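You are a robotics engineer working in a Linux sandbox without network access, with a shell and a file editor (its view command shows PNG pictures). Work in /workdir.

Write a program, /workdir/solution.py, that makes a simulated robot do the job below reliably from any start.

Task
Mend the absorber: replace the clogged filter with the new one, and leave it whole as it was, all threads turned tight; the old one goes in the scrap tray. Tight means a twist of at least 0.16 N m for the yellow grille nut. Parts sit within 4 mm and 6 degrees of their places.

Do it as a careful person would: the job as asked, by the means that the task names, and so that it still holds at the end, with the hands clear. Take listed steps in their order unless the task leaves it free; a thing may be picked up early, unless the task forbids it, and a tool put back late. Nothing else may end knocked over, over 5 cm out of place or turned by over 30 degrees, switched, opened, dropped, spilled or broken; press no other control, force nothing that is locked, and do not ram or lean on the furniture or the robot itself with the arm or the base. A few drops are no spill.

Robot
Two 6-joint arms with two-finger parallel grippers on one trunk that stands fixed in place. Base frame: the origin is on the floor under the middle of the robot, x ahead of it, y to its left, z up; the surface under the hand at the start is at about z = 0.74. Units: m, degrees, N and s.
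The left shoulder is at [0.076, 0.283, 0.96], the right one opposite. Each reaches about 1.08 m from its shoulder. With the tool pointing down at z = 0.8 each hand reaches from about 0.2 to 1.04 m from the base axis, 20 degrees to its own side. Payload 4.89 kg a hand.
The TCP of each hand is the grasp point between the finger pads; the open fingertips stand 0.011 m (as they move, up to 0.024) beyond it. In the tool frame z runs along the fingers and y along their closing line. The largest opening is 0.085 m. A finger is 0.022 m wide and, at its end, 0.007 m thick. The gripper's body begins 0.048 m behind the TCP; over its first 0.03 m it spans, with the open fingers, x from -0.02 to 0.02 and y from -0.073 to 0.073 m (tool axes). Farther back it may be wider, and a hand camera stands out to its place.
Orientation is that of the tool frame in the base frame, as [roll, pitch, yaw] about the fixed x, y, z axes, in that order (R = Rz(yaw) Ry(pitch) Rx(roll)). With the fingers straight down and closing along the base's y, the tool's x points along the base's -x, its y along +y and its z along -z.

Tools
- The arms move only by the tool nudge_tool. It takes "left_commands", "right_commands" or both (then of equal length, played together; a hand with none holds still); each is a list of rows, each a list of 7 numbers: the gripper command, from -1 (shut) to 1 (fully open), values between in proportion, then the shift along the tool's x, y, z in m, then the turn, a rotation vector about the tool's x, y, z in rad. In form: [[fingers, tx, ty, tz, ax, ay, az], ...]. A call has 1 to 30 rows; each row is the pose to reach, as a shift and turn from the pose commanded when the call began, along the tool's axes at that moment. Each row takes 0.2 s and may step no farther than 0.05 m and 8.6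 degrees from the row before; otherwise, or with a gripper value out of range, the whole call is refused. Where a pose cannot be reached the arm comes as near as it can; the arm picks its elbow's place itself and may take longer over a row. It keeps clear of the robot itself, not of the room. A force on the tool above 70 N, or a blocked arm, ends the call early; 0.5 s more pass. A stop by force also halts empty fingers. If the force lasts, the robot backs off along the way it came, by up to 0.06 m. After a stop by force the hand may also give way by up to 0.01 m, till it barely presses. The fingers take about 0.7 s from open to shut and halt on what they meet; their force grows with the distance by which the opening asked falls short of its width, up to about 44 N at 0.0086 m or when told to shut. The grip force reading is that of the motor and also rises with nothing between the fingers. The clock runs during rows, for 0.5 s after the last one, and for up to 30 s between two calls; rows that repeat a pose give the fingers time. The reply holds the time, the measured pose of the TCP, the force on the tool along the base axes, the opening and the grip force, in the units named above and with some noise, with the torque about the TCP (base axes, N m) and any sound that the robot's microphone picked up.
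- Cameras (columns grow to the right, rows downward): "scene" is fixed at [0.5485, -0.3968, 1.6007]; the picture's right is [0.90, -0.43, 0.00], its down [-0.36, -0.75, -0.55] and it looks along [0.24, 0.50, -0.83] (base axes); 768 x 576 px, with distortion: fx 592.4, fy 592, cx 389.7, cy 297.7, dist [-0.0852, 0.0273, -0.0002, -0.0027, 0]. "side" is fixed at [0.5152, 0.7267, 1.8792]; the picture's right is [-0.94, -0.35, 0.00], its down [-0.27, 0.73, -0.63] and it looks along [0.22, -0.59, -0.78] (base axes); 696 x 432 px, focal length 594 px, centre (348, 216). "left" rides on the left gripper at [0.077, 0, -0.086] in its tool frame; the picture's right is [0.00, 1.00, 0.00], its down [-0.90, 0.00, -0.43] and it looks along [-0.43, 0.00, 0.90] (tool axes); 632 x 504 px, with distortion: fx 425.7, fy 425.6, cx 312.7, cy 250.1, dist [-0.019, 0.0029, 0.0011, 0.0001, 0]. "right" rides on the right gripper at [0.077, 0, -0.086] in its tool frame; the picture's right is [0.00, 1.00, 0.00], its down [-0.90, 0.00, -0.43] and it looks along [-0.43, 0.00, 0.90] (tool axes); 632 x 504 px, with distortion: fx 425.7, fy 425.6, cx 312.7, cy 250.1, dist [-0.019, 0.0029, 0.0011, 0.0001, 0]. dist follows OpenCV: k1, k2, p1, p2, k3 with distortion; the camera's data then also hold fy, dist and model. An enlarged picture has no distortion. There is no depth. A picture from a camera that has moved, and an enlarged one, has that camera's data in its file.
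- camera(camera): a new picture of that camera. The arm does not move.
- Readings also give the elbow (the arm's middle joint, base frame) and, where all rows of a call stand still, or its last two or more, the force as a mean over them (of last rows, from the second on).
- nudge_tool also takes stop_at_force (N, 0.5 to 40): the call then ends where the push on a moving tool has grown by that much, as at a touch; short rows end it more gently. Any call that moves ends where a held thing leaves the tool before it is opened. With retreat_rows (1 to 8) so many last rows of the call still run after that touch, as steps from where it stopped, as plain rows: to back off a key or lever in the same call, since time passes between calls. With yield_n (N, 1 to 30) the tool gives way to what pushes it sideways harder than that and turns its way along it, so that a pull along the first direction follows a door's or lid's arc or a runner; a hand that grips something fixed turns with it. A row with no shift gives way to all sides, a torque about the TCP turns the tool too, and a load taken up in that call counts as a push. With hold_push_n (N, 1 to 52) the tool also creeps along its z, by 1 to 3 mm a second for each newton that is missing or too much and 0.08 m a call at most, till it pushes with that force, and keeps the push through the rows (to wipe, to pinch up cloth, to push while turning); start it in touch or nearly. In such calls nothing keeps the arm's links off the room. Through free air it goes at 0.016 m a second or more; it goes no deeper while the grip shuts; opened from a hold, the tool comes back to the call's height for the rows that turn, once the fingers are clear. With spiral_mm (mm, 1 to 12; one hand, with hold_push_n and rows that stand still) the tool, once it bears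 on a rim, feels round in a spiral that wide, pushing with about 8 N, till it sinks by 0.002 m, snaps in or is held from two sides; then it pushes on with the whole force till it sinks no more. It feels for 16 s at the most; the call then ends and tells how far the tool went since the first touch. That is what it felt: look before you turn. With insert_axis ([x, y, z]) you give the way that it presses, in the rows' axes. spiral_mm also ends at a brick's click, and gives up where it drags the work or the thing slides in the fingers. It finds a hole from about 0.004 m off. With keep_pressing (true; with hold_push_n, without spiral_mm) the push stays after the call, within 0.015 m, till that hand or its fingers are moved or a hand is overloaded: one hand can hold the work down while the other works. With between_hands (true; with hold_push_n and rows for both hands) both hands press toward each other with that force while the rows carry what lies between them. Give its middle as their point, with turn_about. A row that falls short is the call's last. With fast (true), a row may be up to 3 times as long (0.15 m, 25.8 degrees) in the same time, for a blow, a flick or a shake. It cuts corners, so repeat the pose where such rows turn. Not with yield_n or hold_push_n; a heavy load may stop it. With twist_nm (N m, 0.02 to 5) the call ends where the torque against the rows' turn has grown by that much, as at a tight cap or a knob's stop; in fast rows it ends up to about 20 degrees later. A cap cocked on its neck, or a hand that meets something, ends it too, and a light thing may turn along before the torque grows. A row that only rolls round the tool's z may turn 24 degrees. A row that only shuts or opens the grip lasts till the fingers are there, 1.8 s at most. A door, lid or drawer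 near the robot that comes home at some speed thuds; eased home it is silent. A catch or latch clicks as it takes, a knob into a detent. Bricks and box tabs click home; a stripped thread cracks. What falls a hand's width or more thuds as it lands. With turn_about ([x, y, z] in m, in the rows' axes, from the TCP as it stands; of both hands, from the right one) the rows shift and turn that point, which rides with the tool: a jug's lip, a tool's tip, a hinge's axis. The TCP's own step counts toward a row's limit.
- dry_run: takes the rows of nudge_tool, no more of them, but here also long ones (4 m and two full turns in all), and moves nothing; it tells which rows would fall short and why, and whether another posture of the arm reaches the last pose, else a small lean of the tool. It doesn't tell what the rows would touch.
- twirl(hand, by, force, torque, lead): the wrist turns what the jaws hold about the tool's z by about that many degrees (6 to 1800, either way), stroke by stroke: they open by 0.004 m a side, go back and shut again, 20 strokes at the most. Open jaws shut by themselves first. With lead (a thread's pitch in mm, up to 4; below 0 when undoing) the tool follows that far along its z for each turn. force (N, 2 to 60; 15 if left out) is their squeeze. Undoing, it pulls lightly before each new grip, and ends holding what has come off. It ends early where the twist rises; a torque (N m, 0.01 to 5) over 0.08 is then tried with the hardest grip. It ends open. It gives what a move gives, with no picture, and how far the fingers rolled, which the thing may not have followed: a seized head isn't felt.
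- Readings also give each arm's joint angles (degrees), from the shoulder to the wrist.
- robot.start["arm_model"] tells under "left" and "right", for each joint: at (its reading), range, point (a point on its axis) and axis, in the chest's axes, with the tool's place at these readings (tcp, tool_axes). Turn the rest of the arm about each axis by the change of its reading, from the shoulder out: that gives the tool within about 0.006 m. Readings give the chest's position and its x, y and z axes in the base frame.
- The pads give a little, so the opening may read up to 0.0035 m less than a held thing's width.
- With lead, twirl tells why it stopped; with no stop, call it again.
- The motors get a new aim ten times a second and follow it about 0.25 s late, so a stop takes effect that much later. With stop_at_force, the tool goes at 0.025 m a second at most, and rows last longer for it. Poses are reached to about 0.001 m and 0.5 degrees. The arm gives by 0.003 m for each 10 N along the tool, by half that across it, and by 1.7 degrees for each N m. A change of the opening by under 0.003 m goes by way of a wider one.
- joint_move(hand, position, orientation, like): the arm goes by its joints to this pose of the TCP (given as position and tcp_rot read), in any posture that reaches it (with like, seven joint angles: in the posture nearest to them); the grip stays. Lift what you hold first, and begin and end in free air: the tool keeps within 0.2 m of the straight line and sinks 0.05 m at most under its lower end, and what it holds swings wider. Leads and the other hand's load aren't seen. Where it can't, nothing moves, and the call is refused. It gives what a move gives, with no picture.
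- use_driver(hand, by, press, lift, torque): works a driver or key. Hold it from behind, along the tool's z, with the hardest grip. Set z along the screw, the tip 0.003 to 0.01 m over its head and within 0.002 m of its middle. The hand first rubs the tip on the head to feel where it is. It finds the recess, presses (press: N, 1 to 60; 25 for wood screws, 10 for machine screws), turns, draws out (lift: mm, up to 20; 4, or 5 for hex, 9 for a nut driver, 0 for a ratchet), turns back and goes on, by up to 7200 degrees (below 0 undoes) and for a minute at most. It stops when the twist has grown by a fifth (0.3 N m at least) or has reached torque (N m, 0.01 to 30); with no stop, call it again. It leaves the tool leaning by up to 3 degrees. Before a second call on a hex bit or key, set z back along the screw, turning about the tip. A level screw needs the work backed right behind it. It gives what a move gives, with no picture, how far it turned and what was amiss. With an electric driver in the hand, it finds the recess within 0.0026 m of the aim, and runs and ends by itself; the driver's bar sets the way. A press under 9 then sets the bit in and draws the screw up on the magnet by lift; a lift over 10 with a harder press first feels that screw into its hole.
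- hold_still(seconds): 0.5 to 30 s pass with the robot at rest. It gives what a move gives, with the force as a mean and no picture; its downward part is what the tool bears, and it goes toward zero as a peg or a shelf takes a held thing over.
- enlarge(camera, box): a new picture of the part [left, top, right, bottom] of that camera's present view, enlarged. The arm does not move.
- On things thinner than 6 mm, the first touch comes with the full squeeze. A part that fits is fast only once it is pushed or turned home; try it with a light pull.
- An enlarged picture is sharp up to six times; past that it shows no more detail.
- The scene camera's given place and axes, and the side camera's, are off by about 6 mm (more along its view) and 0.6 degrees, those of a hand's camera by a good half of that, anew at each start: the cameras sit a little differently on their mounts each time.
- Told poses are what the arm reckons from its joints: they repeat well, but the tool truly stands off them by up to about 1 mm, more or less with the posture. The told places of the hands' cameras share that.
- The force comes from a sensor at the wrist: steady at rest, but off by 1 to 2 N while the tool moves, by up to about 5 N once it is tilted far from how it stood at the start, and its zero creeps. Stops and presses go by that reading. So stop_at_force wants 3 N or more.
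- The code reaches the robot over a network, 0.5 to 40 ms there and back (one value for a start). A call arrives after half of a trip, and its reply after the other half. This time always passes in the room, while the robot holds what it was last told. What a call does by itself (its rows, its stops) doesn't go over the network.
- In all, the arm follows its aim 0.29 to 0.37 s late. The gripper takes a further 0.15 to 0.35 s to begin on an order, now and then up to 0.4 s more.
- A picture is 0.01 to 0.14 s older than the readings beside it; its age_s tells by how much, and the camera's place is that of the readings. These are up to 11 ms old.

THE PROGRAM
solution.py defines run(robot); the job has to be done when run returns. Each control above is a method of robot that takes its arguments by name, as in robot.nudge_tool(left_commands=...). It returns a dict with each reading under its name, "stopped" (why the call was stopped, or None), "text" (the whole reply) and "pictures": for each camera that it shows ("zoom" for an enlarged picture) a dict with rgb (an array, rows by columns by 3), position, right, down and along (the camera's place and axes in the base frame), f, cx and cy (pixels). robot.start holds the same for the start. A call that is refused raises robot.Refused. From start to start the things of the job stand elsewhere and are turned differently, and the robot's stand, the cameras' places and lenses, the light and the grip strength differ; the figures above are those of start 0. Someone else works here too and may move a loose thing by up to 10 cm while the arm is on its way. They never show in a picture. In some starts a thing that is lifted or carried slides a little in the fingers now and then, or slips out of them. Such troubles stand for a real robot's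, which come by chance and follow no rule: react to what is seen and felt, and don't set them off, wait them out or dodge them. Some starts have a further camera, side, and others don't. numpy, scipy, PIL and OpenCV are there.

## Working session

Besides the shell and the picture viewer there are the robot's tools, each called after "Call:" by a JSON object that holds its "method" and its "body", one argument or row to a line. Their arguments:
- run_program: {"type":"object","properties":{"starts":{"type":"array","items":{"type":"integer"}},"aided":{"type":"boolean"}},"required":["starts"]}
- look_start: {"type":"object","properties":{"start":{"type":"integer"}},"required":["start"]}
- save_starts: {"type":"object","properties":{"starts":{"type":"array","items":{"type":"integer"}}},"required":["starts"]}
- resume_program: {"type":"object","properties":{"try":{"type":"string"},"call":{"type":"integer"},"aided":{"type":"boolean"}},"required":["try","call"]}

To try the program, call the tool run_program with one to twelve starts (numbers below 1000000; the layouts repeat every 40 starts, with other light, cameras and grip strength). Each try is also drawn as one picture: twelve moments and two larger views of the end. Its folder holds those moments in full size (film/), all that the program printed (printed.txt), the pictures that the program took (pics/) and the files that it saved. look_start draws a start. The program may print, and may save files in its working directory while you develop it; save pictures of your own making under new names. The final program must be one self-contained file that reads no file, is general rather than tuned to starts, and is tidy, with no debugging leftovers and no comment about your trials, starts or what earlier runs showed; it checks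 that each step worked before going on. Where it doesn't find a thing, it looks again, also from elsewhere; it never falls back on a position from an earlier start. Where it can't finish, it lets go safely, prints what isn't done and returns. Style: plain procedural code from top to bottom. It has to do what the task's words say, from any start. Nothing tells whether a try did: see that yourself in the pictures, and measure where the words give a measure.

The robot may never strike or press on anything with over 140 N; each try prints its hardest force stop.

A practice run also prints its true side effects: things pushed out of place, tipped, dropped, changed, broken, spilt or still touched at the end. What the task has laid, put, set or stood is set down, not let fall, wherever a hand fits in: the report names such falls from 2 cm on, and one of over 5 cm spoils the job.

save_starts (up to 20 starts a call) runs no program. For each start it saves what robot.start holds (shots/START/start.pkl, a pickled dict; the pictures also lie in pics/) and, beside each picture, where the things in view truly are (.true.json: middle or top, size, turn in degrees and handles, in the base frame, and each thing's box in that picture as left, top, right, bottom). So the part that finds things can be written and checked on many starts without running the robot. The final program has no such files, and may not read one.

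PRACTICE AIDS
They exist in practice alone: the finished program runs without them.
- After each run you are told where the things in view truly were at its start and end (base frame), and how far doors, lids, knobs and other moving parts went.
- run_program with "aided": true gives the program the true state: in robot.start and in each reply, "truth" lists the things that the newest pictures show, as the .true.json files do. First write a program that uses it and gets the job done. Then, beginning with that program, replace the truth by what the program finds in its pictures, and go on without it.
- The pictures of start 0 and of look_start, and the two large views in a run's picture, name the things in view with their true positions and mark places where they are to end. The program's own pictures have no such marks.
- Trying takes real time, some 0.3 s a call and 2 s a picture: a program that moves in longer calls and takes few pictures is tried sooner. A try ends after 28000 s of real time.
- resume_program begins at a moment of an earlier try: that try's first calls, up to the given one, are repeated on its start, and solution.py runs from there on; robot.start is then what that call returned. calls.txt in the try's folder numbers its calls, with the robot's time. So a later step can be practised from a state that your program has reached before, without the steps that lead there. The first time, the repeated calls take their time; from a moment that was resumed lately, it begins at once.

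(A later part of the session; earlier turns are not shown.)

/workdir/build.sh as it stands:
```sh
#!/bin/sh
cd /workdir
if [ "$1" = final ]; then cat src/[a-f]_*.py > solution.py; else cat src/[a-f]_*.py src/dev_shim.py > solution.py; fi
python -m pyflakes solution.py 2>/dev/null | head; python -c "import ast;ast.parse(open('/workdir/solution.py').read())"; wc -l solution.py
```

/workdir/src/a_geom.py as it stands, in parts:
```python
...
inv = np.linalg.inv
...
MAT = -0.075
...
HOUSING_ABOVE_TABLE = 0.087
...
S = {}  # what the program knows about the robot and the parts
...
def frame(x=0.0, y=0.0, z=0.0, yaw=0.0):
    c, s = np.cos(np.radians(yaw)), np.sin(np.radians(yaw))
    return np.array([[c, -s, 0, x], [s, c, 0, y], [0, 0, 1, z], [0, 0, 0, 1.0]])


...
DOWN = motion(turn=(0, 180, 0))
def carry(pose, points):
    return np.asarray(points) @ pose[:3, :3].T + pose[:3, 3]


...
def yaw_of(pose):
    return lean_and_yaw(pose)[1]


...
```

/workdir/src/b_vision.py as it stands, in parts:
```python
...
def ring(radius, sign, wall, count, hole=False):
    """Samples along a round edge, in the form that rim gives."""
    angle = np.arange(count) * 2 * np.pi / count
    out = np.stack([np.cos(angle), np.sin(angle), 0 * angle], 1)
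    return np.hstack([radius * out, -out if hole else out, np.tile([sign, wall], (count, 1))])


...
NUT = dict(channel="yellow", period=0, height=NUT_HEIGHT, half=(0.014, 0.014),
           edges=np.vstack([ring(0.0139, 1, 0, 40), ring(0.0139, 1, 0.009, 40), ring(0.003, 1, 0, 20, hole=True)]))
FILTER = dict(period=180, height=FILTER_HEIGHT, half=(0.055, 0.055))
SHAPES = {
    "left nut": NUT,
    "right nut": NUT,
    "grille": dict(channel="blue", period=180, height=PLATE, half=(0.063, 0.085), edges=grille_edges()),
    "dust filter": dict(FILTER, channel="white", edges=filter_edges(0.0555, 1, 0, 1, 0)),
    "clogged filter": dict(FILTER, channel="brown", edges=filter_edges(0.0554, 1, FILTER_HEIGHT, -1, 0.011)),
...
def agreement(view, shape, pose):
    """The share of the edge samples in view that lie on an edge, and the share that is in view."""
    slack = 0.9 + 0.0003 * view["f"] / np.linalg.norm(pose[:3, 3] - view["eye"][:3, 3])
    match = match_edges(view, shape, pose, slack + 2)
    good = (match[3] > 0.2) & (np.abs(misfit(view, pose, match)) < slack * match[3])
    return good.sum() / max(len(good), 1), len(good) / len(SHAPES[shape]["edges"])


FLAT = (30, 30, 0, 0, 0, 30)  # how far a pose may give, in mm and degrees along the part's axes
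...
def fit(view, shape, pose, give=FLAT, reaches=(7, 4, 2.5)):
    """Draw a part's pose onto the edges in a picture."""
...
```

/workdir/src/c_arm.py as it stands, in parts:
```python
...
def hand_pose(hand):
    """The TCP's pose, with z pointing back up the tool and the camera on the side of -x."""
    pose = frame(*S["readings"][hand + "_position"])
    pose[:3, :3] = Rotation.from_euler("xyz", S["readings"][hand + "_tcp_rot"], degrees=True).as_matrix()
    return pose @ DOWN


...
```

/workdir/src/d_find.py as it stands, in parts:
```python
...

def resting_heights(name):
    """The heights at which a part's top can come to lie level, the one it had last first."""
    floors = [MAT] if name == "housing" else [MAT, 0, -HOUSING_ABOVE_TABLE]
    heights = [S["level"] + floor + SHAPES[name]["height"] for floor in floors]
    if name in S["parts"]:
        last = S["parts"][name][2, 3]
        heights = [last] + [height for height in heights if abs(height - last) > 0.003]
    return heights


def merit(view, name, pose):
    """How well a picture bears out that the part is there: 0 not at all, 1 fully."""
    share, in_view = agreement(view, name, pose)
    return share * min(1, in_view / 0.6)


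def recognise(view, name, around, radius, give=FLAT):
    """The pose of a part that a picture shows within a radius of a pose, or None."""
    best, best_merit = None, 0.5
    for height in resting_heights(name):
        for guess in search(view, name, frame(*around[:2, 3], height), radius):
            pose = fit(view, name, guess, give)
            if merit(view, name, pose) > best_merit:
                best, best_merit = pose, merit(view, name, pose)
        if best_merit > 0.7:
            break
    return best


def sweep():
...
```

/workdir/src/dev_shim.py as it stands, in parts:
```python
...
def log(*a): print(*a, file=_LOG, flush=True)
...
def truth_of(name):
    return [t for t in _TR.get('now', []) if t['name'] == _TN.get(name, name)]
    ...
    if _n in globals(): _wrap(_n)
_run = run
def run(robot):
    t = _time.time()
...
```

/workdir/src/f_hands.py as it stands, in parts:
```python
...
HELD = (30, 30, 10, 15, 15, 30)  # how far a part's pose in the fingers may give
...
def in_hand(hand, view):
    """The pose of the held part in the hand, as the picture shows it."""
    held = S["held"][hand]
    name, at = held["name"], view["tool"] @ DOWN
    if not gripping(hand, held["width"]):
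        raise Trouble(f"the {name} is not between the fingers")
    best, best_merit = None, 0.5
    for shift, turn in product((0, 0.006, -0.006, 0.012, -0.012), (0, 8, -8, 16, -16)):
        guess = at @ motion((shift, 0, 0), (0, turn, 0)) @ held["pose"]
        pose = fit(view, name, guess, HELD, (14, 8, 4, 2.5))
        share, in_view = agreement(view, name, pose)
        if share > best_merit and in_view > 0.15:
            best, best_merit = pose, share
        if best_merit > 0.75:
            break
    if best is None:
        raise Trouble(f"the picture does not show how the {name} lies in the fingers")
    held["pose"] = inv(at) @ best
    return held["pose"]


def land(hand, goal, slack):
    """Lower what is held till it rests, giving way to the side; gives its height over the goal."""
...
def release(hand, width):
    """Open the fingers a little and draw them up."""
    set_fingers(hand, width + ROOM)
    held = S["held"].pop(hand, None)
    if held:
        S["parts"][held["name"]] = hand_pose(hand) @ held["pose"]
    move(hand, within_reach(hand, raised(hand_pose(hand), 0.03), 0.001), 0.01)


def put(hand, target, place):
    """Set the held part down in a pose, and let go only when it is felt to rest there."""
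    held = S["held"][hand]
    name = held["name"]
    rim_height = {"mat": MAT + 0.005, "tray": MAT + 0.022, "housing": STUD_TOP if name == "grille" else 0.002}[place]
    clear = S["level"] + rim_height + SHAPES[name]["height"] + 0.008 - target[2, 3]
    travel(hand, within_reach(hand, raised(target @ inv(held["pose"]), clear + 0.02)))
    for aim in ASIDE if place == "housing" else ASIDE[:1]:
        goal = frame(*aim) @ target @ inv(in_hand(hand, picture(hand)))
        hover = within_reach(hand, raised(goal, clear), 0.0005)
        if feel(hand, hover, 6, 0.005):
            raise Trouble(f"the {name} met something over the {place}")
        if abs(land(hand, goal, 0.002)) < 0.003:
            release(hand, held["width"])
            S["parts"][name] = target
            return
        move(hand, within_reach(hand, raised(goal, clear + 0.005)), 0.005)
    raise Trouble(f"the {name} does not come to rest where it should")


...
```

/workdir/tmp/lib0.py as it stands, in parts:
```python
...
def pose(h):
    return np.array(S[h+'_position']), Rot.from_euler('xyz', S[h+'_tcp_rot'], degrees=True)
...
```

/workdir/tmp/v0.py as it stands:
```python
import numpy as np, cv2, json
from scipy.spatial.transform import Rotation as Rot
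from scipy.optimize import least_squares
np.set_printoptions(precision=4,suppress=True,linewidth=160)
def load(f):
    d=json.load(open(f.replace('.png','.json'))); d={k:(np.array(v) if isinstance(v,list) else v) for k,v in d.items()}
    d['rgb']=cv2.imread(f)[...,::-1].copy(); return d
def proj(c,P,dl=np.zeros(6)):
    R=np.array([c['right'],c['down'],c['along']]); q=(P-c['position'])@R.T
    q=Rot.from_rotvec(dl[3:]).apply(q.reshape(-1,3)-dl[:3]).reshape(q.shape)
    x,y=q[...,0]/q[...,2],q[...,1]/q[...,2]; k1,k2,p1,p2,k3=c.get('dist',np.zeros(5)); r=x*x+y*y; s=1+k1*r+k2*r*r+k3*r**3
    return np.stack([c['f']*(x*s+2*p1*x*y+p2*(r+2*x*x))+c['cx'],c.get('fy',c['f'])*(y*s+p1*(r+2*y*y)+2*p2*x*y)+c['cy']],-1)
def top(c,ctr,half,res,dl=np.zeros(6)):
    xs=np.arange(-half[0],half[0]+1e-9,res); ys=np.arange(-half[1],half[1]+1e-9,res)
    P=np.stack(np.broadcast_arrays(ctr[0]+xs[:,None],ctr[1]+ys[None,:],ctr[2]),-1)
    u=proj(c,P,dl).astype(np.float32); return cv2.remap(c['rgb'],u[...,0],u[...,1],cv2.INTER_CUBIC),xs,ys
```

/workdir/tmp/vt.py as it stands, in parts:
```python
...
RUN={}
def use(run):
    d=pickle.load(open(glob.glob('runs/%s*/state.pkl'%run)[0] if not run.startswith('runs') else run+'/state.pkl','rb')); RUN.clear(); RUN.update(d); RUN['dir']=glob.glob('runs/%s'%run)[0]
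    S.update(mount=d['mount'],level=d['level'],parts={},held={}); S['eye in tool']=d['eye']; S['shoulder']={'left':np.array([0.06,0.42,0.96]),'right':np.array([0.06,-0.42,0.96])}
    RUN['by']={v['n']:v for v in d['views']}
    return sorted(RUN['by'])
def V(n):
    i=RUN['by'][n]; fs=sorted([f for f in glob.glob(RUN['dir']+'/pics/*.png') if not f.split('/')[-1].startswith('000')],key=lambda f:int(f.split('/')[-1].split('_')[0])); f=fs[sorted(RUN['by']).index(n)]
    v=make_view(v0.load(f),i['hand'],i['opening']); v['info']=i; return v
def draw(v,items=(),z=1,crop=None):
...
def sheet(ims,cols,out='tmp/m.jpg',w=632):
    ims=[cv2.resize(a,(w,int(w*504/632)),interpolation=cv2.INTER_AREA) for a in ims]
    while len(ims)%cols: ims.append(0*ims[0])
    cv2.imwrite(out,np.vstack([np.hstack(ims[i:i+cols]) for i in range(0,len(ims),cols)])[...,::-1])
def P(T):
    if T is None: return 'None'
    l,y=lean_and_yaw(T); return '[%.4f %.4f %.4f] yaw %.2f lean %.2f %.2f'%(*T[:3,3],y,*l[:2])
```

```bash
cd /workdir && cat > tmp/t7.py <<'E'
exec(open('tmp/vt.py').read())
ns=use('016_start0'); print(ns)
ims=[]
for n in ns:
    i=RUN['by'][n]
    if i['held']:
        v=V(n); at=v['tool']@DOWN
        g=at@frame(z=-0.0098)
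        p=fit(v,'left nut',g,HELD,(14,8,4,2.5))
        print(n,P(inv(at)@p),agreement(v,'left nut',p),agreement(v,'left nut',g))
        if len(ims)<4: ims+= [draw(v,[('left nut',g)],4,70),draw(v,[('left nut',p)],4,70)]
sheet(ims,2)
E
python tmp/t7.py
```

```text
[3, 5, 7, 9, 11, 14, 22, 24, 26, 29, 31, 34, 36, 96, 113, 115, 121, 138, 140, 146, 163, 165, 171, 188, 190, 196, 213, 215, 221, 238, 240, 246, 263, 265, 271]
96 [-0.0040 0.0003 -0.0055] yaw 8.57 lean 0.31 0.38 (np.float64(0.8260869565217391), 0.69) (np.float64(0.6142857142857143), 0.7)
121 [-0.0047 0.0001 -0.0047] yaw 24.20 lean 3.54 0.30 (np.float64(0.3088235294117647), 0.68) (np.float64(0.6164383561643836), 0.73)
146 [-0.0043 0.0006 -0.0055] yaw 14.25 lean -1.18 0.16 (np.float64(0.2857142857142857), 0.7) (np.float64(0.2054794520547945), 0.73)
171 [-0.0026 0.0001 -0.0078] yaw 1.47 lean 3.04 0.13 (np.float64(0.3380281690140845), 0.71) (np.float64(0.2465753424657534), 0.73)
196 [-0.0048 0.0003 -0.0049] yaw 23.39 lean 1.34 0.53 (np.float64(0.30303030303030304), 0.66) (np.float64(0.24285714285714285), 0.7)
221 [-0.0013 0.0003 -0.0091] yaw -0.78 lean 0.16 1.03 (np.float64(0.8028169014084507), 0.71) (np.float64(0.32857142857142857), 0.7)
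246 [-0.0041 0.0005 -0.0058] yaw -5.80 lean -1.40 0.43 (np.float64(0.29411764705882354), 0.68) (np.float64(0.21428571428571427), 0.7)
271 [-0.0018 0.0003 -0.0089] yaw 3.51 lean 0.58 -0.41 (np.float64(0.4492753623188406), 0.69) (np.float64(0.22857142857142856), 0.7)
```

View /workdir/tmp/m.jpg

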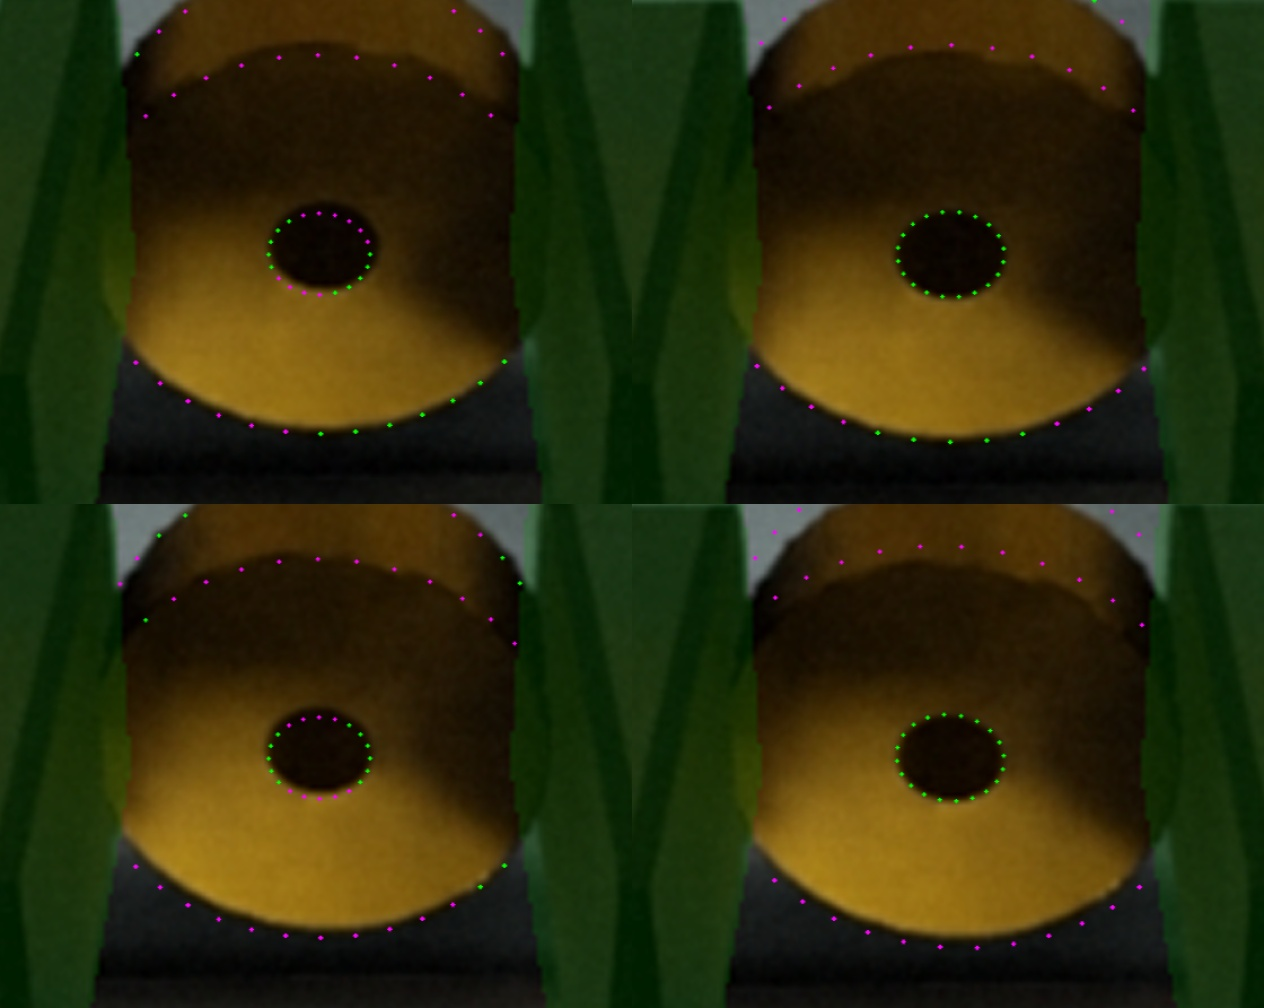

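```bash
cd /workdir && cat > tmp/t8.py <<'E'
exec(open('tmp/vt.py').read())
ns=use('016_start0')
views={n:V(n) for n in ns if n>=36}
for hole in (0.003,0.0031,0.0032,0.0033):
  for outer in (0.0137,0.0139):
    NUT['edges']=np.vstack([ring(outer,1,0.009,48),ring(hole,1,0,20,hole=True)])
    a=[];b=[];c=[];d=[]
    for n,v in views.items():
        i=RUN['by'][n]
        if i['held']:
            at=v['tool']@DOWN; g=at@frame(z=-0.0098)
            p=fit(v,'left nut',g,FLAT,(14,8,4,2.5)); a.append([*(inv(at)@p)[:2,3]*1e3,agreement(v,'left nut',p)[0]])
            p=fit(v,'left nut',p,(30,30,10,0,0,0),(4,2.5)); c.append((inv(at)@p)[2,3]*1e3+9.8)
        else:
            t=[t for t in i['truth'] if t['name']=='yellow grille nut'][0]['centre']
            g=frame(t[0],t[1]+0.001,t[2]+0.008)
            p=fit(v,'left nut',g,FLAT,(14,8,4,2.5)); b.append([*(p[:2,3]-t[:2])*1e3,agreement(v,'left nut',p)[0]])
            p=fit(v,'left nut',p,(30,30,10,0,0,0),(4,2.5)); d.append((p[2,3]-g[2,3])*1e3)
    print(hole,outer,'held',np.mean(a,0),np.std(a,0),'dz %.2f %.2f'%(np.mean(c),np.std(c)),'free',np.mean(b,0),np.std(b,0),'dz %.2f %.2f'%(np.mean(d),np.std(d)))
E
python tmp/t8.py
```

```text
0.003 0.0137 held [-0.9134  0.3132  0.9573] [0.2535 0.1067 0.077 ] dz -0.40 1.30 free [-0.2448  1.1364  0.9078] [0.3459 0.3172 0.0306] dz 1.35 2.14
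0.003 0.0139 held [-0.9453  0.3033  0.9421] [0.2105 0.1264 0.0346] dz -1.50 1.34 free [-0.3465  1.1339  0.9176] [0.373  0.3105 0.0429] dz -1.17 2.54
0.0031 0.0137 held [-0.9339  0.3262  0.9575] [0.2388 0.0873 0.0704] dz -0.55 1.31 free [-0.2029  1.1438  0.9098] [0.3607 0.3198 0.0326] dz 0.65 2.84
0.0031 0.0139 held [-0.9426  0.3125  0.9374] [0.2177 0.1044 0.0339] dz -1.63 1.32 free [-0.3349  1.133   0.9206] [0.3939 0.3127 0.0401] dz -1.41 2.74
0.0032 0.0137 held [-0.9618  0.3409  0.9506] [0.2594 0.0498 0.0754] dz -0.54 1.33 free [-0.1528  1.158   0.8775] [0.3695 0.3145 0.0555] dz 0.18 3.28
0.0032 0.0139 held [-0.9698  0.3352  0.9372] [0.2193 0.0536 0.0372] dz -1.72 1.28 free [-0.3334  1.1388  0.9176] [0.4175 0.3145 0.052 ] dz -1.55 2.91
0.0033 0.0137 held [-0.9666  0.3567  0.9084] [0.2819 0.0406 0.0794] dz -0.56 1.27 free [-0.0813  1.1559  0.8353] [0.4092 0.3168 0.0682] dz -0.20 3.74
0.0033 0.0139 held [-1.0019  0.3545  0.9182] [0.2135 0.0304 0.0456] dz -1.71 1.27 free [-0.2907  1.1367  0.8853] [0.4674 0.3186 0.0762] dz -2.20 3.59
```

```bash
cd /workdir && python - <<'E'
p='src/b_vision.py'
s=open(p).read()
s=s.replace('''edges=np.vstack([ring(0.0139, 1, 0, 40), ring(0.0139, 1, 0.009, 40), ring(0.003, 1, 0, 20, hole=True)]))''','''edges=np.vstack([ring(0.0138, 1, 0.009, 48), ring(0.0031, 1, 0, 20, hole=True)]))''')
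open(p,'w').write(s)
p='src/d_find.py'
s=open(p).read()
old=s[s.index('def resting_heights'):s.index('def merit')]
new='''def resting_heights(name):
    """The heights at which a part's top can come to lie level, the likeliest first."""
    floors = [MAT] if name == "housing" else [MAT, 0, -HOUSING_ABOVE_TABLE]
    heights = [S["level"] + floor + SHAPES[name]["height"] for floor in floors]
    if name in S["parts"]:
        last = S["parts"][name][2, 3]
        heights = [last] + [height for height in heights if abs(height - last) > 0.003]
    return heights


'''
s=s.replace(old,new)
s=s.replace('''            if merit(view, name, pose) > best_merit:
                best, best_merit = pose, merit(view, name, pose)
        if best_merit > 0.7:
            break
''','''            if merit(view, name, pose) > best_merit:
                best, best_merit = pose, merit(view, name, pose)
        if best_merit > 0.7:
            break
        if best is not None:
            best_merit += 0.1
''')
open(p,'w').write(s)
p='src/f_hands.py'
s=open(p).read()
s=s.replace('''pose = fit(view, name, guess, HELD, (14, 8, 4, 2.5))''','''pose = fit(view, name, guess, FLAT if "nut" in name else HELD, (14, 8, 4, 2.5))''')
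s=s.replace('''        S["parts"][held["name"]] = hand_pose(hand) @ held["pose"]
''','''        pose = hand_pose(hand) @ held["pose"]
        S["parts"][held["name"]] = frame(*pose[:2, 3], S["level"] + MAT + SHAPES[held["name"]]["height"], yaw_of(pose))
''')
s=s.replace('''        if abs(land(hand, goal, 0.002)) < 0.003:
''','''        slack = 0.002 if place == "housing" else 0.007
        if -0.004 < land(hand, goal, slack) < slack + 0.001:
''')
open(p,'w').write(s)
p='src/dev_shim.py'
s=open(p).read()
s=s.replace('''_run = run
''','''_in_hand = in_hand
def in_hand(hand, view):
    name = S['held'][hand]['name']; at = view['tool'] @ DOWN
    for t in truth_of(name):
        c = carry(inv(at), t['centre'])
        if np.linalg.norm(c) < 0.1: log('  true in hand', name, c, 'yaw', t.get('yaw'), 'tilt', t.get('tilt'), 'nominal', P(S['held'][hand]['pose']))
    r = _in_hand(hand, view)
    log('  agreement', np.round(agreement(view, name, at @ r), 2))
    return r
_run = run
''')
open(p,'w').write(s)
E
./build.sh; python - <<'E'
import json
print(open('/workdir/shots/0/pics/000_scene.true.json').read()[:900]) if __import__('os').path.exists('/workdir/shots/0/pics/000_scene.true.json') else print(__import__('os').listdir('/workdir/shots/0'))
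E
```

```text
1173 solution.py
{"time_s": 0.0, "things": [{"name": "new filter", "centre": [0.905, -0.075, 0.761], "size": [0.11, 0.11, 0.018], "yaw": -90.0, "tilt": 0, "foot_top_z": [0.752, 0.77], "box": [459, 314, 556, 401]}, {"name": "white dust filter", "centre": [0.82, 0.12, 0.817], "size": [0.11, 0.11, 0.018], "yaw": -90.0, "tilt": 0, "foot_top_z": [0.808, 0.826], "box": [364, 229, 447, 295]}, {"name": "blue grille", "centre": [0.82, 0.12, 0.837], "size": [0.17, 0.126, 0.02], "yaw": -90.0, "tilt": 0, "foot_top_z": [0.827, 0.847], "box": [349, 212, 466, 316]}, {"name": "yellow grille nut", "centre": [0.82, 0.193, 0.839], "size": [0.028, 0.028, 0.016], "yaw": -90.0, "tilt": 0, "foot_top_z": [0.831, 0.847], "box": [377, 216, 395, 233]}, {"name": "yellow grille nut", "centre": [0.82, 0.047, 0.839], "size": [0.028, 0.028, 0.016], "yaw": -90.0, "tilt": 0, "foot_top_z": [0.831, 0.847], "box": [418, 280, 436, 299]}, {"n
```

Call:
{"method": "run_program", "body": {
  "starts": [0,1,2],
  "aided": true
}}

```text
start 0: the program ran to its end; ended at 531 s after 282 calls; force stops 0; side effects: none; picture: runs/017_start0/film.png
truly, at the start (base frame, m): new filter middle [0.905, -0.075, 0.761], turned -90.0 degrees; white dust filter middle [0.82, 0.12, 0.817], turned -90.0 degrees; blue grille middle [0.82, 0.12, 0.837], turned -90.0 degrees; yellow grille nut middle [0.82, 0.193, 0.839], turned -90.0 degrees; yellow grille nut middle [0.82, 0.047, 0.839], turned -90.0 degrees; scrap tray top [0.738, -0.15, 0.756], turned -90.0 degrees; scrap tray middle [0.738, -0.15, 0.763], turned -90.0 degrees
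truly, at the end (base frame, m): new filter middle [0.82, 0.121, 0.799], turned -90.0 degrees; white dust filter middle [0.724, 0.472, 0.761], turned -90.0 degrees; blue grille middle [0.854, 0.399, 0.762], turned -90.0 degrees; yellow grille nut middle [0.688, 0.159, 0.76], turned 67.0 degrees; yellow grille nut middle [0.689, 0.075, 0.76], turned 76.0 degrees; clogged filter middle [0.739, -0.15, 0.765], turned -90.0 degrees; scrap tray top [0.738, -0.15, 0.756], turned -90.0 degrees
new filter: the new filter is no longer where it was seen
new filter: the new filter is no longer where it was seen
new filter: the new filter is no longer where it was seen
new filter: the new filter is no longer where it was seen
new filter: the new filter is no longer where it was seen
new filter: the new filter is no longer where it was seen
new filter: the new filter is no longer where it was seen
Stopped: the new filter is no longer where it was seen.
Not done: new filter to the housing, dust filter to the housing, grille to the housing, right nut to the housing, left nut to the housing.

start 1: the program ran to its end; ended at 640 s after 343 calls; force stops 0; side effects: none; picture: runs/017_start1/film.png
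truly, at the start (base frame, m): new filter middle [0.905, -0.125, 0.761], turned -90.0 degrees; white dust filter middle [0.82, 0.07, 0.817], turned -90.0 degrees; blue grille middle [0.82, 0.07, 0.837], turned -90.0 degrees; yellow grille nut middle [0.82, 0.143, 0.839], turned -90.0 degrees; yellow grille nut middle [0.82, -0.003, 0.839], turned -90.0 degrees; scrap tray top [0.738, -0.2, 0.756], turned -90.0 degrees; scrap tray middle [0.738, -0.2, 0.763], turned -90.0 degrees; absorber housing middle [0.82, 0.07, 0.795], turned -90.0 degrees; absorber work board middle [0.81, 0.07, 0.75], turned -90.0 degrees
truly, at the end (base frame, m): new filter middle [0.819, 0.068, 0.799], turned -90.0 degrees; white dust filter middle [0.725, 0.41, 0.761], turned -91.0 degrees; blue grille middle [0.857, 0.347, 0.762], turned -90.0 degrees; yellow grille nut middle [0.687, 0.11, 0.76], turned 103.0 degrees; yellow grille nut middle [0.689, 0.025, 0.76], turned 76.0 degrees; clogged filter middle [0.743, -0.204, 0.765], turned -90.0 degrees; scrap tray top [0.738, -0.201, 0.756], turned -90.0 degrees; teal t-shirt middle [0.729, 0.685, 0.778], its own corners (two of the hem, then the upper outer ends) [[0.738, 0.807, 0.746], [0.719, 0.658, 0.745], [0.786, 0.679, 0.745], [0.753, 0.723, 0.75]], the middle of its top edge [0.755, 0.727, 0.77], 18% lying open; laundry basket middle [0.725, 0.69, 0.78], turned -90.0 degrees
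new filter: the fingers shut to 0.0000 m, which is not the new filter
new filter: the new filter is no longer where it was seen
new filter: the new filter is no longer where it was seen
new filter: the new filter is no longer where it was seen
new filter: the fingers shut to 0.0000 m, which is not the new filter
new filter: the fingers shut to 0.0000 m, which is not the new filter
new filter: the new filter is no longer where it was seen
Stopped: the new filter is no longer where it was seen.
Not done: new filter to the housing, dust filter to the housing, grille to the housing, right nut to the housing, left nut to the housing.

start 2: the program ran to its end; ended at 587 s after 310 calls; force stops 0; side effects: none; picture: runs/017_start2/film.png
truly, at the start (base frame, m): new filter middle [0.919, -0.097, 0.761], turned -88.0 degrees; white dust filter middle [0.82, 0.07, 0.817], turned -90.0 degrees; blue grille middle [0.82, 0.07, 0.837], turned -90.0 degrees; yellow grille nut middle [0.82, 0.143, 0.839], turned -90.0 degrees; yellow grille nut middle [0.82, -0.003, 0.839], turned -90.0 degrees; scrap tray top [0.738, -0.2, 0.756], turned -90.0 degrees; scrap tray middle [0.738, -0.2, 0.763], turned -90.0 degrees; absorber housing middle [0.82, 0.07, 0.795], turned -90.0 degrees
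truly, at the end (base frame, m): new filter middle [0.821, 0.071, 0.799], turned -90.0 degrees; white dust filter middle [0.724, 0.422, 0.761], turned -90.0 degrees; blue grille middle [0.857, 0.348, 0.762], turned -90.0 degrees; yellow grille nut middle [0.688, 0.11, 0.76], turned 73.0 degrees; yellow grille nut middle [0.688, 0.025, 0.76], turned 77.0 degrees; clogged filter middle [0.739, -0.201, 0.765], turned -90.0 degrees; scrap tray top [0.738, -0.2, 0.756], turned -90.0 degrees; teal t-shirt middle [0.729, 0.685, 0.778], its own corners (two of the hem, then the upper outer ends) [[0.738, 0.807, 0.746], [0.719, 0.658, 0.745], [0.786, 0.679, 0.745], [0.753, 0.723, 0.75]], the middle of its top edge [0.755, 0.727, 0.77], 18% lying open; laundry basket middle [0.725, 0.69, 0.78], turned -90.0 degrees
grille: the left hand was stopped: stopped in row 2 (left hand): the held thing left the tool; the commanded pose is now the measured one
new filter: the new filter is no longer where it was seen
new filter: the new filter is no longer where it was seen
new filter: the new filter is no longer where it was seen
new filter: the new filter is no longer where it was seen
new filter: the new filter is no longer where it was seen
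new filter: the new filter is no longer where it was seen
new filter: the new filter is no longer where it was seen
Stopped: the new filter is no longer where it was seen.
Not done: new filter to the housing, dust filter to the housing, grille to the housing, right nut to the housing, left nut to the housing.
```

```bash
cd /workdir && grep -v "^   [0-9]" runs/017_start0/log.txt | sed -n '24,200p' | cut -c1-200 | head -110
```

```text
  recognise new filter r 0.45 [0.9047 -0.0745 0.7702] yaw 0.5 lean 0.0 0.0 [0.69 1.  ] T[0.905, -0.075, 0.761] yaw -90.0 tilt 0 3.4s
> bring left nut mat
> unscrew left nut left
> locate left nut left
  recognise left nut r 0.12 [0.8192 0.1944 0.8472] yaw -2.7 lean 0.0 0.0 [0.97 1.  ] T[0.82, 0.193, 0.839] yaw -90.0 tilt 0 T[0.82, 0.047, 0.839] yaw -90.0 tilt 0 0.1s
< locate [0.8192 0.1944 0.8472] yaw 0.0 lean 0.0 0.0
> put left [0.6874 0.1606 0.7682] yaw 0.2 lean 0.0 0.0 mat
  true in hand left nut [-0.0008 -0.0007 -0.0182] yaw 67.0 tilt 1 nominal [0.0000 0.0000 -0.0097] yaw 0.0 lean 0.0 0.0
> in_hand left
< in_hand [-0.0018 0.0004 -0.0097] yaw 0.0 lean 0.0 -0.0
  agreement [0.84 0.75]
> bring right nut mat
> unscrew right nut left
> locate right nut left
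  recognise right nut r 0.12 [0.8193 0.0486 0.8472] yaw 2.5 lean 0.0 0.0 [1. 1.] T[0.688, 0.159, 0.76] yaw 67.0 tilt 0 T[0.82, 0.047, 0.839] yaw -90.0 tilt 0 0.1s
< locate [0.8193 0.0486 0.8472] yaw -0.0 lean 0.0 0.0
> put left [0.6877 0.0766 0.7682] yaw 0.2 lean 0.0 0.0 mat
  true in hand right nut [ 0.0005  0.0812 -0.0507] yaw 67.0 tilt 0 nominal [0.0000 0.0000 -0.0097] yaw 0.0 lean 0.0 0.0
  true in hand right nut [-0.0004 -0.0006 -0.0182] yaw 75.0 tilt 0 nominal [0.0000 0.0000 -0.0097] yaw 0.0 lean 0.0 0.0
> in_hand left
< in_hand [-0.0012 0.0005 -0.0097] yaw 0.0 lean -0.0 0.0
  agreement [0.98 0.75]
> bring grille mat
> locate grille
  recognise grille r 0.12 [0.8183 0.1219 0.8312] yaw 0.2 lean 0.0 0.0 [0.96 0.67] T[0.819, 0.12, 0.837] yaw -90.0 tilt 0 0.8s
< locate [0.8183 0.1219 0.8312] yaw 0.2 lean 0.0 0.0
> pick grille left
> put left [0.8546 0.4012 0.7562] yaw 0.2 lean 0.0 0.0 mat
  true in hand grille [ 0.0017  0.0008 -0.0213] yaw -90.0 tilt 0 nominal [-0.0000 0.0000 -0.0261] yaw 90.0 lean 0.0 -0.0
> in_hand left
< in_hand [0.0000 0.0004 -0.0262] yaw 90.1 lean 0.0 -0.4
  agreement [1.   0.32]
> bring dust filter mat
> locate dust filter
  recognise dust filter r 0.12 [0.8187 0.1223 0.8262] yaw 0.2 lean 0.0 0.0 [1. 1.] T[0.819, 0.12, 0.817] yaw -90.0 tilt 0 0.7s
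< locate [0.8187 0.1223 0.8262] yaw 0.2 lean 0.0 0.0
> pick dust filter left
> put left [0.7224 0.4727 0.7702] yaw 0.2 lean 0.0 0.0 mat
  true in hand dust filter [ 0.0015 -0.0013 -0.0244] yaw -90.0 tilt 0 nominal [0.0000 0.0000 -0.0136] yaw 0.0 lean 0.0 0.0
> in_hand left
< in_hand [0.0000 0.0004 -0.0141] yaw 0.1 lean 0.1 -0.5
  agreement [0.91 0.56]
> bring clogged filter tray
> locate tray
  recognise tray r 0.12 [0.7375 -0.1486 0.7742] yaw 0.2 lean 0.0 0.0 [0.93 1.  ] T[0.738, -0.15, 0.756] yaw -90.0 tilt None T[0.738, -0.15, 0.763] yaw -90.0 tilt 0 0.7s
< locate [0.7375 -0.1486 0.7742] yaw 0.2 lean 0.0 0.0
> locate clogged filter
  recognise clogged filter r 0.12 [0.8196 0.1221 0.8082] yaw 0.3 lean 0.0 0.0 [0.62 1.  ] T[0.819, 0.121, 0.799] yaw -90.0 tilt 0 1.2s
< locate [0.8196 0.1221 0.8082] yaw 0.3 lean 0.0 0.0
> pick clogged filter left
> put left [0.7375 -0.1486 0.7742] yaw 0.2 lean 0.0 0.0 tray
  true in hand clogged filter [-0.0024 -0.0005 -0.0222] yaw -89.0 tilt 0 nominal [0.0000 0.0000 -0.0136] yaw 0.0 lean 0.0 0.0
> in_hand left
< in_hand [-0.0029 0.0004 -0.0131] yaw 0.2 lean 0.2 -0.6
  agreement [0.78 0.58]
> locate clogged filter
  recognise clogged filter r 0.12 [0.7389 -0.1484 0.7742] yaw -0.0 lean 0.0 0.0 [0.81 1.  ] T[0.739, -0.15, 0.765] yaw -90.0 tilt 0 0.6s
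< locate [0.7389 -0.1484 0.7742] yaw -0.0 lean 0.0 0.0
> bring new filter housing
> locate new filter
  recognise new filter r 0.12 [0.9047 -0.0752 0.7702] yaw 0.3 lean 0.0 0.0 [1. 1.] T[0.905, -0.075, 0.761] yaw -90.0 tilt 0 0.6s
< locate [0.9047 -0.0752 0.7702] yaw 0.3 lean 0.0 0.0
> locate housing right
  recognise housing r 0.12 [0.8187 0.1210 0.8272] yaw 0.3 lean 0.0 0.0 [1. 1.] T[0.819, 0.12, 0.795] yaw -90.0 tilt 0 0.7s
< locate [0.8187 0.1210 0.8272] yaw 0.3 lean 0.0 0.0
> pick new filter right
> put right [0.8187 0.1210 0.8082] yaw 0.3 lean 0.0 0.0 housing
  true in hand new filter [ 0.0148 -0.0006 -0.0253] yaw -90.0 tilt 0 nominal [0.0157 0.0000 -0.0159] yaw 0.0 lean 0.0 5.0
> in_hand right
< in_hand [0.0151 -0.0000 -0.0147] yaw 0.3 lean 0.4 5.1
  agreement [0.84 0.51]
> locate new filter
  recognise new filter r 0.12 [0.8187 0.1249 0.8082] yaw 90.1 lean 0.0 0.0 [0.5 1. ] T[0.82, 0.121, 0.799] yaw -90.0 tilt 0 2.3s
< locate [0.8187 0.1249 0.8082] yaw 90.1 lean 0.0 0.0
> locate new filter
  recognise new filter r 0.12 None  T[0.82, 0.121, 0.799] yaw -90.0 tilt 0 3.0s
  recognise new filter r 0.25 [0.8161 0.1219 0.8452] yaw 0.1 lean 0.0 0.0 [0.71 1.  ] T[0.82, 0.121, 0.799] yaw -90.0 tilt 0 3.8s
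< locate [0.8161 0.1219 0.8452] yaw 0.1 lean 0.0 0.0
> locate housing left
  recognise housing r 0.12 [0.8182 0.1219 0.8272] yaw 0.2 lean 0.0 0.0 [1. 1.] T[0.819, 0.12, 0.795] yaw -90.0 tilt 0 0.8s
< locate [0.8182 0.1219 0.8272] yaw 0.2 lean 0.0 0.0
> pick new filter left
! pick the new filter is no longer where it was seen
> locate new filter
  recognise new filter r 0.12 [0.8113 0.1232 0.8452] yaw 0.2 lean 0.0 0.0 [0.56 1.  ] T[0.82, 0.121, 0.799] yaw -90.0 tilt 0 2.0s
< locate [0.8113 0.1232 0.8452] yaw 0.2 lean 0.0 0.0
> locate housing left
  recognise housing r 0.12 [0.8183 0.1220 0.8272] yaw 0.2 lean 0.0 0.0 [1. 1.] T[0.819, 0.12, 0.795] yaw -90.0 tilt 0 0.8s
< locate [0.8183 0.1220 0.8272] yaw 0.2 lean 0.0 0.0
> pick new filter left
! pick the new filter is no longer where it was seen
> locate new filter
  recognise new filter r 0.12 [0.8111 0.1229 0.8452] yaw 0.2 lean 0.0 0.0 [0.56 1.  ] T[0.82, 0.121, 0.799] yaw -90.0 tilt 0 2.1s
< locate [0.8111 0.1229 0.8452] yaw 0.2 lean 0.0 0.0
> locate housing left
  recognise housing r 0.12 [0.8183 0.1220 0.8272] yaw 0.3 lean 0.0 0.0 [1. 1.] T[0.819, 0.12, 0.795] yaw -90.0 tilt 0 1.0s
< locate [0.8183 0.1220 0.8272] yaw 0.3 lean 0.0 0.0
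> pick new filter left
! pick the new filter is no longer where it was seen
> locate new filter
  recognise new filter r 0.12 [0.8108 0.1231 0.8452] yaw 0.2 lean 0.0 0.0 [0.57 1.  ] T[0.82, 0.121, 0.799] yaw -90.0 tilt 0 2.1s
< locate [0.8108 0.1231 0.8452] yaw 0.2 lean 0.0 0.0
> locate housing left
  recognise housing r 0.12 [0.8183 0.1219 0.8272] yaw 0.2 lean 0.0 0.0 [1. 1.] T[0.819, 0.12, 0.795] yaw -90.0 tilt 0 0.9s
< locate [0.8183 0.1219 0.8272] yaw 0.2 lean 0.0 0.0
> pick new filter left
! pick the new filter is no longer where it was seen
> locate new filter
  recognise new filter r 0.12 [0.8110 0.1232 0.8452] yaw 0.2 lean 0.0 0.0 [0.56 1.  ] T[0.82, 0.121, 0.799] yaw -90.0 tilt 0 2.2s
< locate [0.8110 0.1232 0.8452] yaw 0.2 lean 0.0 0.0
```

```bash
cd /workdir && grep -n -B16 -A22 "held thing left" runs/017_start2/log.txt | cut -c1-220 | head -70; grep "true in hand\|in_hand \[" runs/017_start[12]/log.txt | cut -c15-170
```

```text
229-   179 t353 l n6 [0.8227 0.0704 0.8821] yaw -89.8 lean 0.2 -0.3 F[-0.4, -0.1, -1.3] Tz0.01 w0.0128 q6 -74 {'stop_at_force': 12} 
230-> put left [0.8568 0.3497 0.7560] yaw 0.1 lean 0.0 0.0 mat
231-   180 t357 l n17 [0.8577 0.3493 0.8152] yaw -89.9 lean 0.2 0.1 F[-0.6, 0.1, -1.0] Tz0.02 w0.0128 q6 -94  
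232-   181 picture left
233-  true in hand grille [ 0.0026 -0.0016 -0.0202] yaw -90.0 tilt 0 nominal [-0.0000 0.0000 -0.0261] yaw 90.0 lean 0.0 -0.0
234-> in_hand left
235-< in_hand [0.0025 -0.0001 -0.0254] yaw 90.1 lean -0.0 -0.4
236-  agreement [0.98 0.38]
237-   182 t358 l n5 [0.8567 0.3523 0.7946] yaw -89.9 lean 0.2 0.1 F[-3.6, -0.3, 3.5] Tz-0.02 w0.0120 q6 -95 {'stop_at_force': 6} 
238-   183 t360 l n3 [0.8567 0.3522 0.7947] yaw -89.9 lean 0.2 0.1 F[-0.85, -0.42, 1.49] Tz0.0 w0.0000 q6 -95  
239-   184 t361 l n10 [0.8567 0.3522 0.7947] yaw -89.9 lean 0.2 0.1 F[-0.5, -0.2, 0.6] Tz0.0 w0.0000 q6 -95 {'stop_at_force': 4} STOP stopped in row 3 (left hand): the force on the tool changed by as much as was asked; t
240-   185 t362 l n3 [0.8567 0.3522 0.7947] yaw -89.9 lean 0.1 0.1 F[-0.53, -0.17, 2.14] Tz0.0 w0.0000 q6 -95  
241-   186 t363 l n10 [0.8566 0.3522 0.7947] yaw -89.9 lean 0.2 0.1 F[-0.4, -0.5, 0.7] Tz0.02 w0.0000 q6 -95 {'stop_at_force': 4} STOP stopped in row 3 (left hand): the force on the tool changed by as much as was asked; 
242-   187 t364 l n3 [0.8566 0.3522 0.7947] yaw -89.9 lean 0.2 0.1 F[-0.66, -0.46, 2.08] Tz0.02 w0.0000 q6 -95  
243-   188 t366 l n10 [0.8565 0.3522 0.7947] yaw -89.9 lean 0.1 0.1 F[-0.3, -0.5, 0.9] Tz0.02 w0.0000 q6 -95 {'stop_at_force': 4} STOP stopped in row 3 (left hand): the force on the tool changed by as much as was asked; 
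244-   189 t367 l n3 [0.8565 0.3522 0.7947] yaw -90.4 lean 0.1 -0.0 F[-0.43, -0.26, 2.09] Tz0.03 w0.0000 q6 -95  
245:   190 t368 l n2 [0.8562 0.3521 0.7967] yaw -89.9 lean 0.5 -0.2 F[-0.2, -0.6, -0.4] Tz0.01 w0.0000 q6 -94  STOP stopped in row 2 (left hand): the held thing left the tool; the commanded pose is now the measured one
246:! put the left hand was stopped: stopped in row 2 (left hand): the held thing left the tool; the commanded pose is now the measured one
247-   191 t370 l n3 [0.8561 0.3521 0.7967] yaw -89.9 lean 0.5 -0.2 F[-0.41, -0.48, -0.31] Tz0.0 w0.0180 q6 -94  
248-   192 t372 l n5 [0.8566 0.3520 0.8268] yaw -89.9 lean 0.5 -0.2 F[-0.4, -0.4, -0.3] Tz-0.01 w0.0180 q6 -94  
249-> locate grille
250-   193 t376 l n17 [0.8558 0.3497 0.9167] yaw 0.1 lean 0.1 0.1 F[-0.6, -0.2, 0.0] Tz0.01 w0.0848 q6 -4  
251-   194 picture left
252-  recognise grille r 0.12 [0.8587 0.3510 0.7560] yaw 0.2 lean 0.0 0.0 [0.98 0.67] T[0.858, 0.351, 0.762] yaw -90.0 tilt 0 0.8s
253-< locate [0.8587 0.3510 0.7560] yaw 0.2 lean 0.0 0.0
254-> pick grille left
255-   195 t382 l n18 [0.8592 0.3511 0.8417] yaw 90.3 lean 0.2 0.1 F[-0.4, -0.3, -0.2] Tz0.04 w0.0308 q6 86  
256-   196 picture left
257-   197 t383 l n3 [0.8591 0.3512 0.8078] yaw 90.3 lean -0.5 -0.3 F[-0.5, -0.3, 0.0] Tz0.01 w0.0308 q6 85  
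258-   198 t386 l n9 [0.8586 0.3513 0.7816] yaw 89.9 lean 0.1 -0.1 F[-0.5, -0.2, -0.1] Tz0.03 w0.0308 q6 85 {'stop_at_force': 5} 
259-   199 t388 l n3 [0.8588 0.3514 0.7817] yaw 89.9 lean 0.3 0.2 F[-0.49, -0.43, -0.19] Tz0.05 w0.0128 q6 85  
260-   200 t389 l n6 [0.8584 0.3513 0.8072] yaw 89.9 lean 0.2 0.2 F[-0.6, -0.6, -1.2] Tz-0.01 w0.0128 q6 85 {'stop_at_force': 12} 
261-> put left [0.8568 0.3497 0.7560] yaw 0.1 lean 0.0 0.0 mat
262-   201 t390 l n2 [0.8568 0.3497 0.8148] yaw 89.9 lean 0.2 0.2 F[-0.3, -0.3, -1.5] Tz0.01 w0.0128 q6 85  
263-   202 picture left
264-  true in hand grille [ 0.0017  0.0017 -0.0198] yaw -90.0 tilt 0 nominal [0.0000 -0.0000 -0.0261] yaw -90.0 lean 0.0 0.0
265-> in_hand left
266-< in_hand [0.0012 -0.0001 -0.0252] yaw -89.8 lean 0.1 0.2
267-  agreement [0.94 0.4 ]
268-   203 t392 l n5 [0.8567 0.3481 0.7946] yaw 89.9 lean -0.0 -0.3 F[-0.5, -0.5, -1.0] Tz0.03 w0.0128 q6 85 {'stop_at_force': 6} 
1/log.txt:  true in hand left nut [-0.0013  0.     -0.0186] yaw 73.0 tilt 0 nominal [0.0000 0.0000 -0.0097] yaw 0.0 lean 0.0 0.0
1/log.txt:< in_hand [-0.0016 -0.0014 -0.0097] yaw -29.2 lean -0.0 0.0
1/log.txt:  true in hand right nut [-0.0003  0.0852 -0.0511] yaw 103.0 tilt 0 nominal [0.0000 0.0000 -0.0097] yaw 0.0 lean 0.0 0.0
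1/log.txt:  true in hand right nut [-0.0002  0.0002 -0.0191] yaw 75.0 tilt 0 nominal [0.0000 0.0000 -0.0097] yaw 0.0 lean 0.0 0.0
1/log.txt:< in_hand [-0.0019 -0.0014 -0.0097] yaw -0.1 lean 0.0 0.0
1/log.txt:  true in hand grille [-0.0037  0.0002 -0.021 ] yaw -90.0 tilt 1 nominal [-0.0000 0.0000 -0.0261] yaw 90.0 lean 0.0 -0.0
1/log.txt:< in_hand [-0.0029 -0.0014 -0.0260] yaw 90.0 lean 0.2 0.1
1/log.txt:  true in hand dust filter [ 0.0008 -0.     -0.0233] yaw -90.0 tilt 0 nominal [0.0000 0.0000 -0.0136] yaw 0.0 lean 0.0 0.0
1/log.txt:< in_hand [-0.0002 -0.0012 -0.0138] yaw -0.0 lean -0.3 -0.1
1/log.txt:  true in hand clogged filter [-0.0026 -0.0011 -0.0234] yaw -90.0 tilt 1 nominal [0.0000 0.0000 -0.0136] yaw 0.0 lean 0.0 0.0
1/log.txt:< in_hand [-0.0073 0.0011 -0.0133] yaw -0.0 lean 0.0 -2.5
1/log.txt:  true in hand new filter [ 0.0047 -0.0003 -0.0237] yaw -90.0 tilt 0 nominal [0.0000 0.0000 -0.0136] yaw 0.0 lean 0.0 0.0
1/log.txt:< in_hand [-0.0012 0.0010 -0.0142] yaw 0.1 lean -0.5 -0.8
1/log.txt:  true in hand new filter [ 0.0043 -0.0009 -0.0237] yaw -90.0 tilt 3 nominal [-0.0012 0.0010 -0.0142] yaw 0.1 lean -0.5 -0.8
1/log.txt:< in_hand [-0.0013 0.0011 -0.0140] yaw 0.0 lean -3.2 -0.9
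1/log.txt:  true in hand new filter [ 0.005  -0.0008 -0.0236] yaw -90.0 tilt 2 nominal [-0.0013 0.0011 -0.0140] yaw 0.0 lean -3.2 -0.9
1/log.txt:< in_hand [-0.0013 0.0011 -0.0140] yaw 0.0 lean -2.2 -1.0
2/log.txt:  true in hand left nut [ 0.0025  0.0002 -0.018 ] yaw 73.0 tilt 0 nominal [0.0000 0.0000 -0.0097] yaw 0.0 lean 0.0 0.0
2/log.txt:< in_hand [0.0036 -0.0001 -0.0097] yaw -0.0 lean -0.0 -0.0
2/log.txt:  true in hand right nut [-0.0006  0.0839 -0.0514] yaw 73.0 tilt 0 nominal [0.0000 0.0000 -0.0097] yaw 0.0 lean 0.0 0.0
2/log.txt:  true in hand right nut [ 0.0015  0.     -0.0182] yaw 76.0 tilt 0 nominal [0.0000 0.0000 -0.0097] yaw 0.0 lean 0.0 0.0
2/log.txt:< in_hand [0.0030 -0.0001 -0.0097] yaw -0.0 lean -0.0 0.0
2/log.txt:  true in hand grille [ 0.0026 -0.0016 -0.0202] yaw -90.0 tilt 0 nominal [-0.0000 0.0000 -0.0261] yaw 90.0 lean 0.0 -0.0
2/log.txt:< in_hand [0.0025 -0.0001 -0.0254] yaw 90.1 lean -0.0 -0.4
2/log.txt:  true in hand grille [ 0.0017  0.0017 -0.0198] yaw -90.0 tilt 0 nominal [0.0000 -0.0000 -0.0261] yaw -90.0 lean 0.0 0.0
2/log.txt:< in_hand [0.0012 -0.0001 -0.0252] yaw -89.8 lean 0.1 0.2
2/log.txt:  true in hand dust filter [-0.0017  0.0006 -0.0223] yaw -90.0 tilt 0 nominal [0.0000 0.0000 -0.0136] yaw 0.0 lean 0.0 0.0
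2/log.txt:< in_hand [0.0001 -0.0001 -0.0128] yaw -0.0 lean 0.1 -0.0
2/log.txt:  true in hand clogged filter [-0.0006  0.0002 -0.0226] yaw -90.0 tilt 0 nominal [0.0000 0.0000 -0.0136] yaw 0.0 lean 0.0 0.0
2/log.txt:< in_hand [0.0006 0.0008 -0.0128] yaw -0.0 lean 0.1 0.3
2/log.txt:  true in hand new filter [ 0.0134 -0.0001 -0.0228] yaw -90.0 tilt 0 nominal [0.0150 0.0000 -0.0136] yaw 0.0 lean 0.0 0.0
2/log.txt:< in_hand [0.0145 0.0006 -0.0126] yaw 0.1 lean 0.4 -0.4
```

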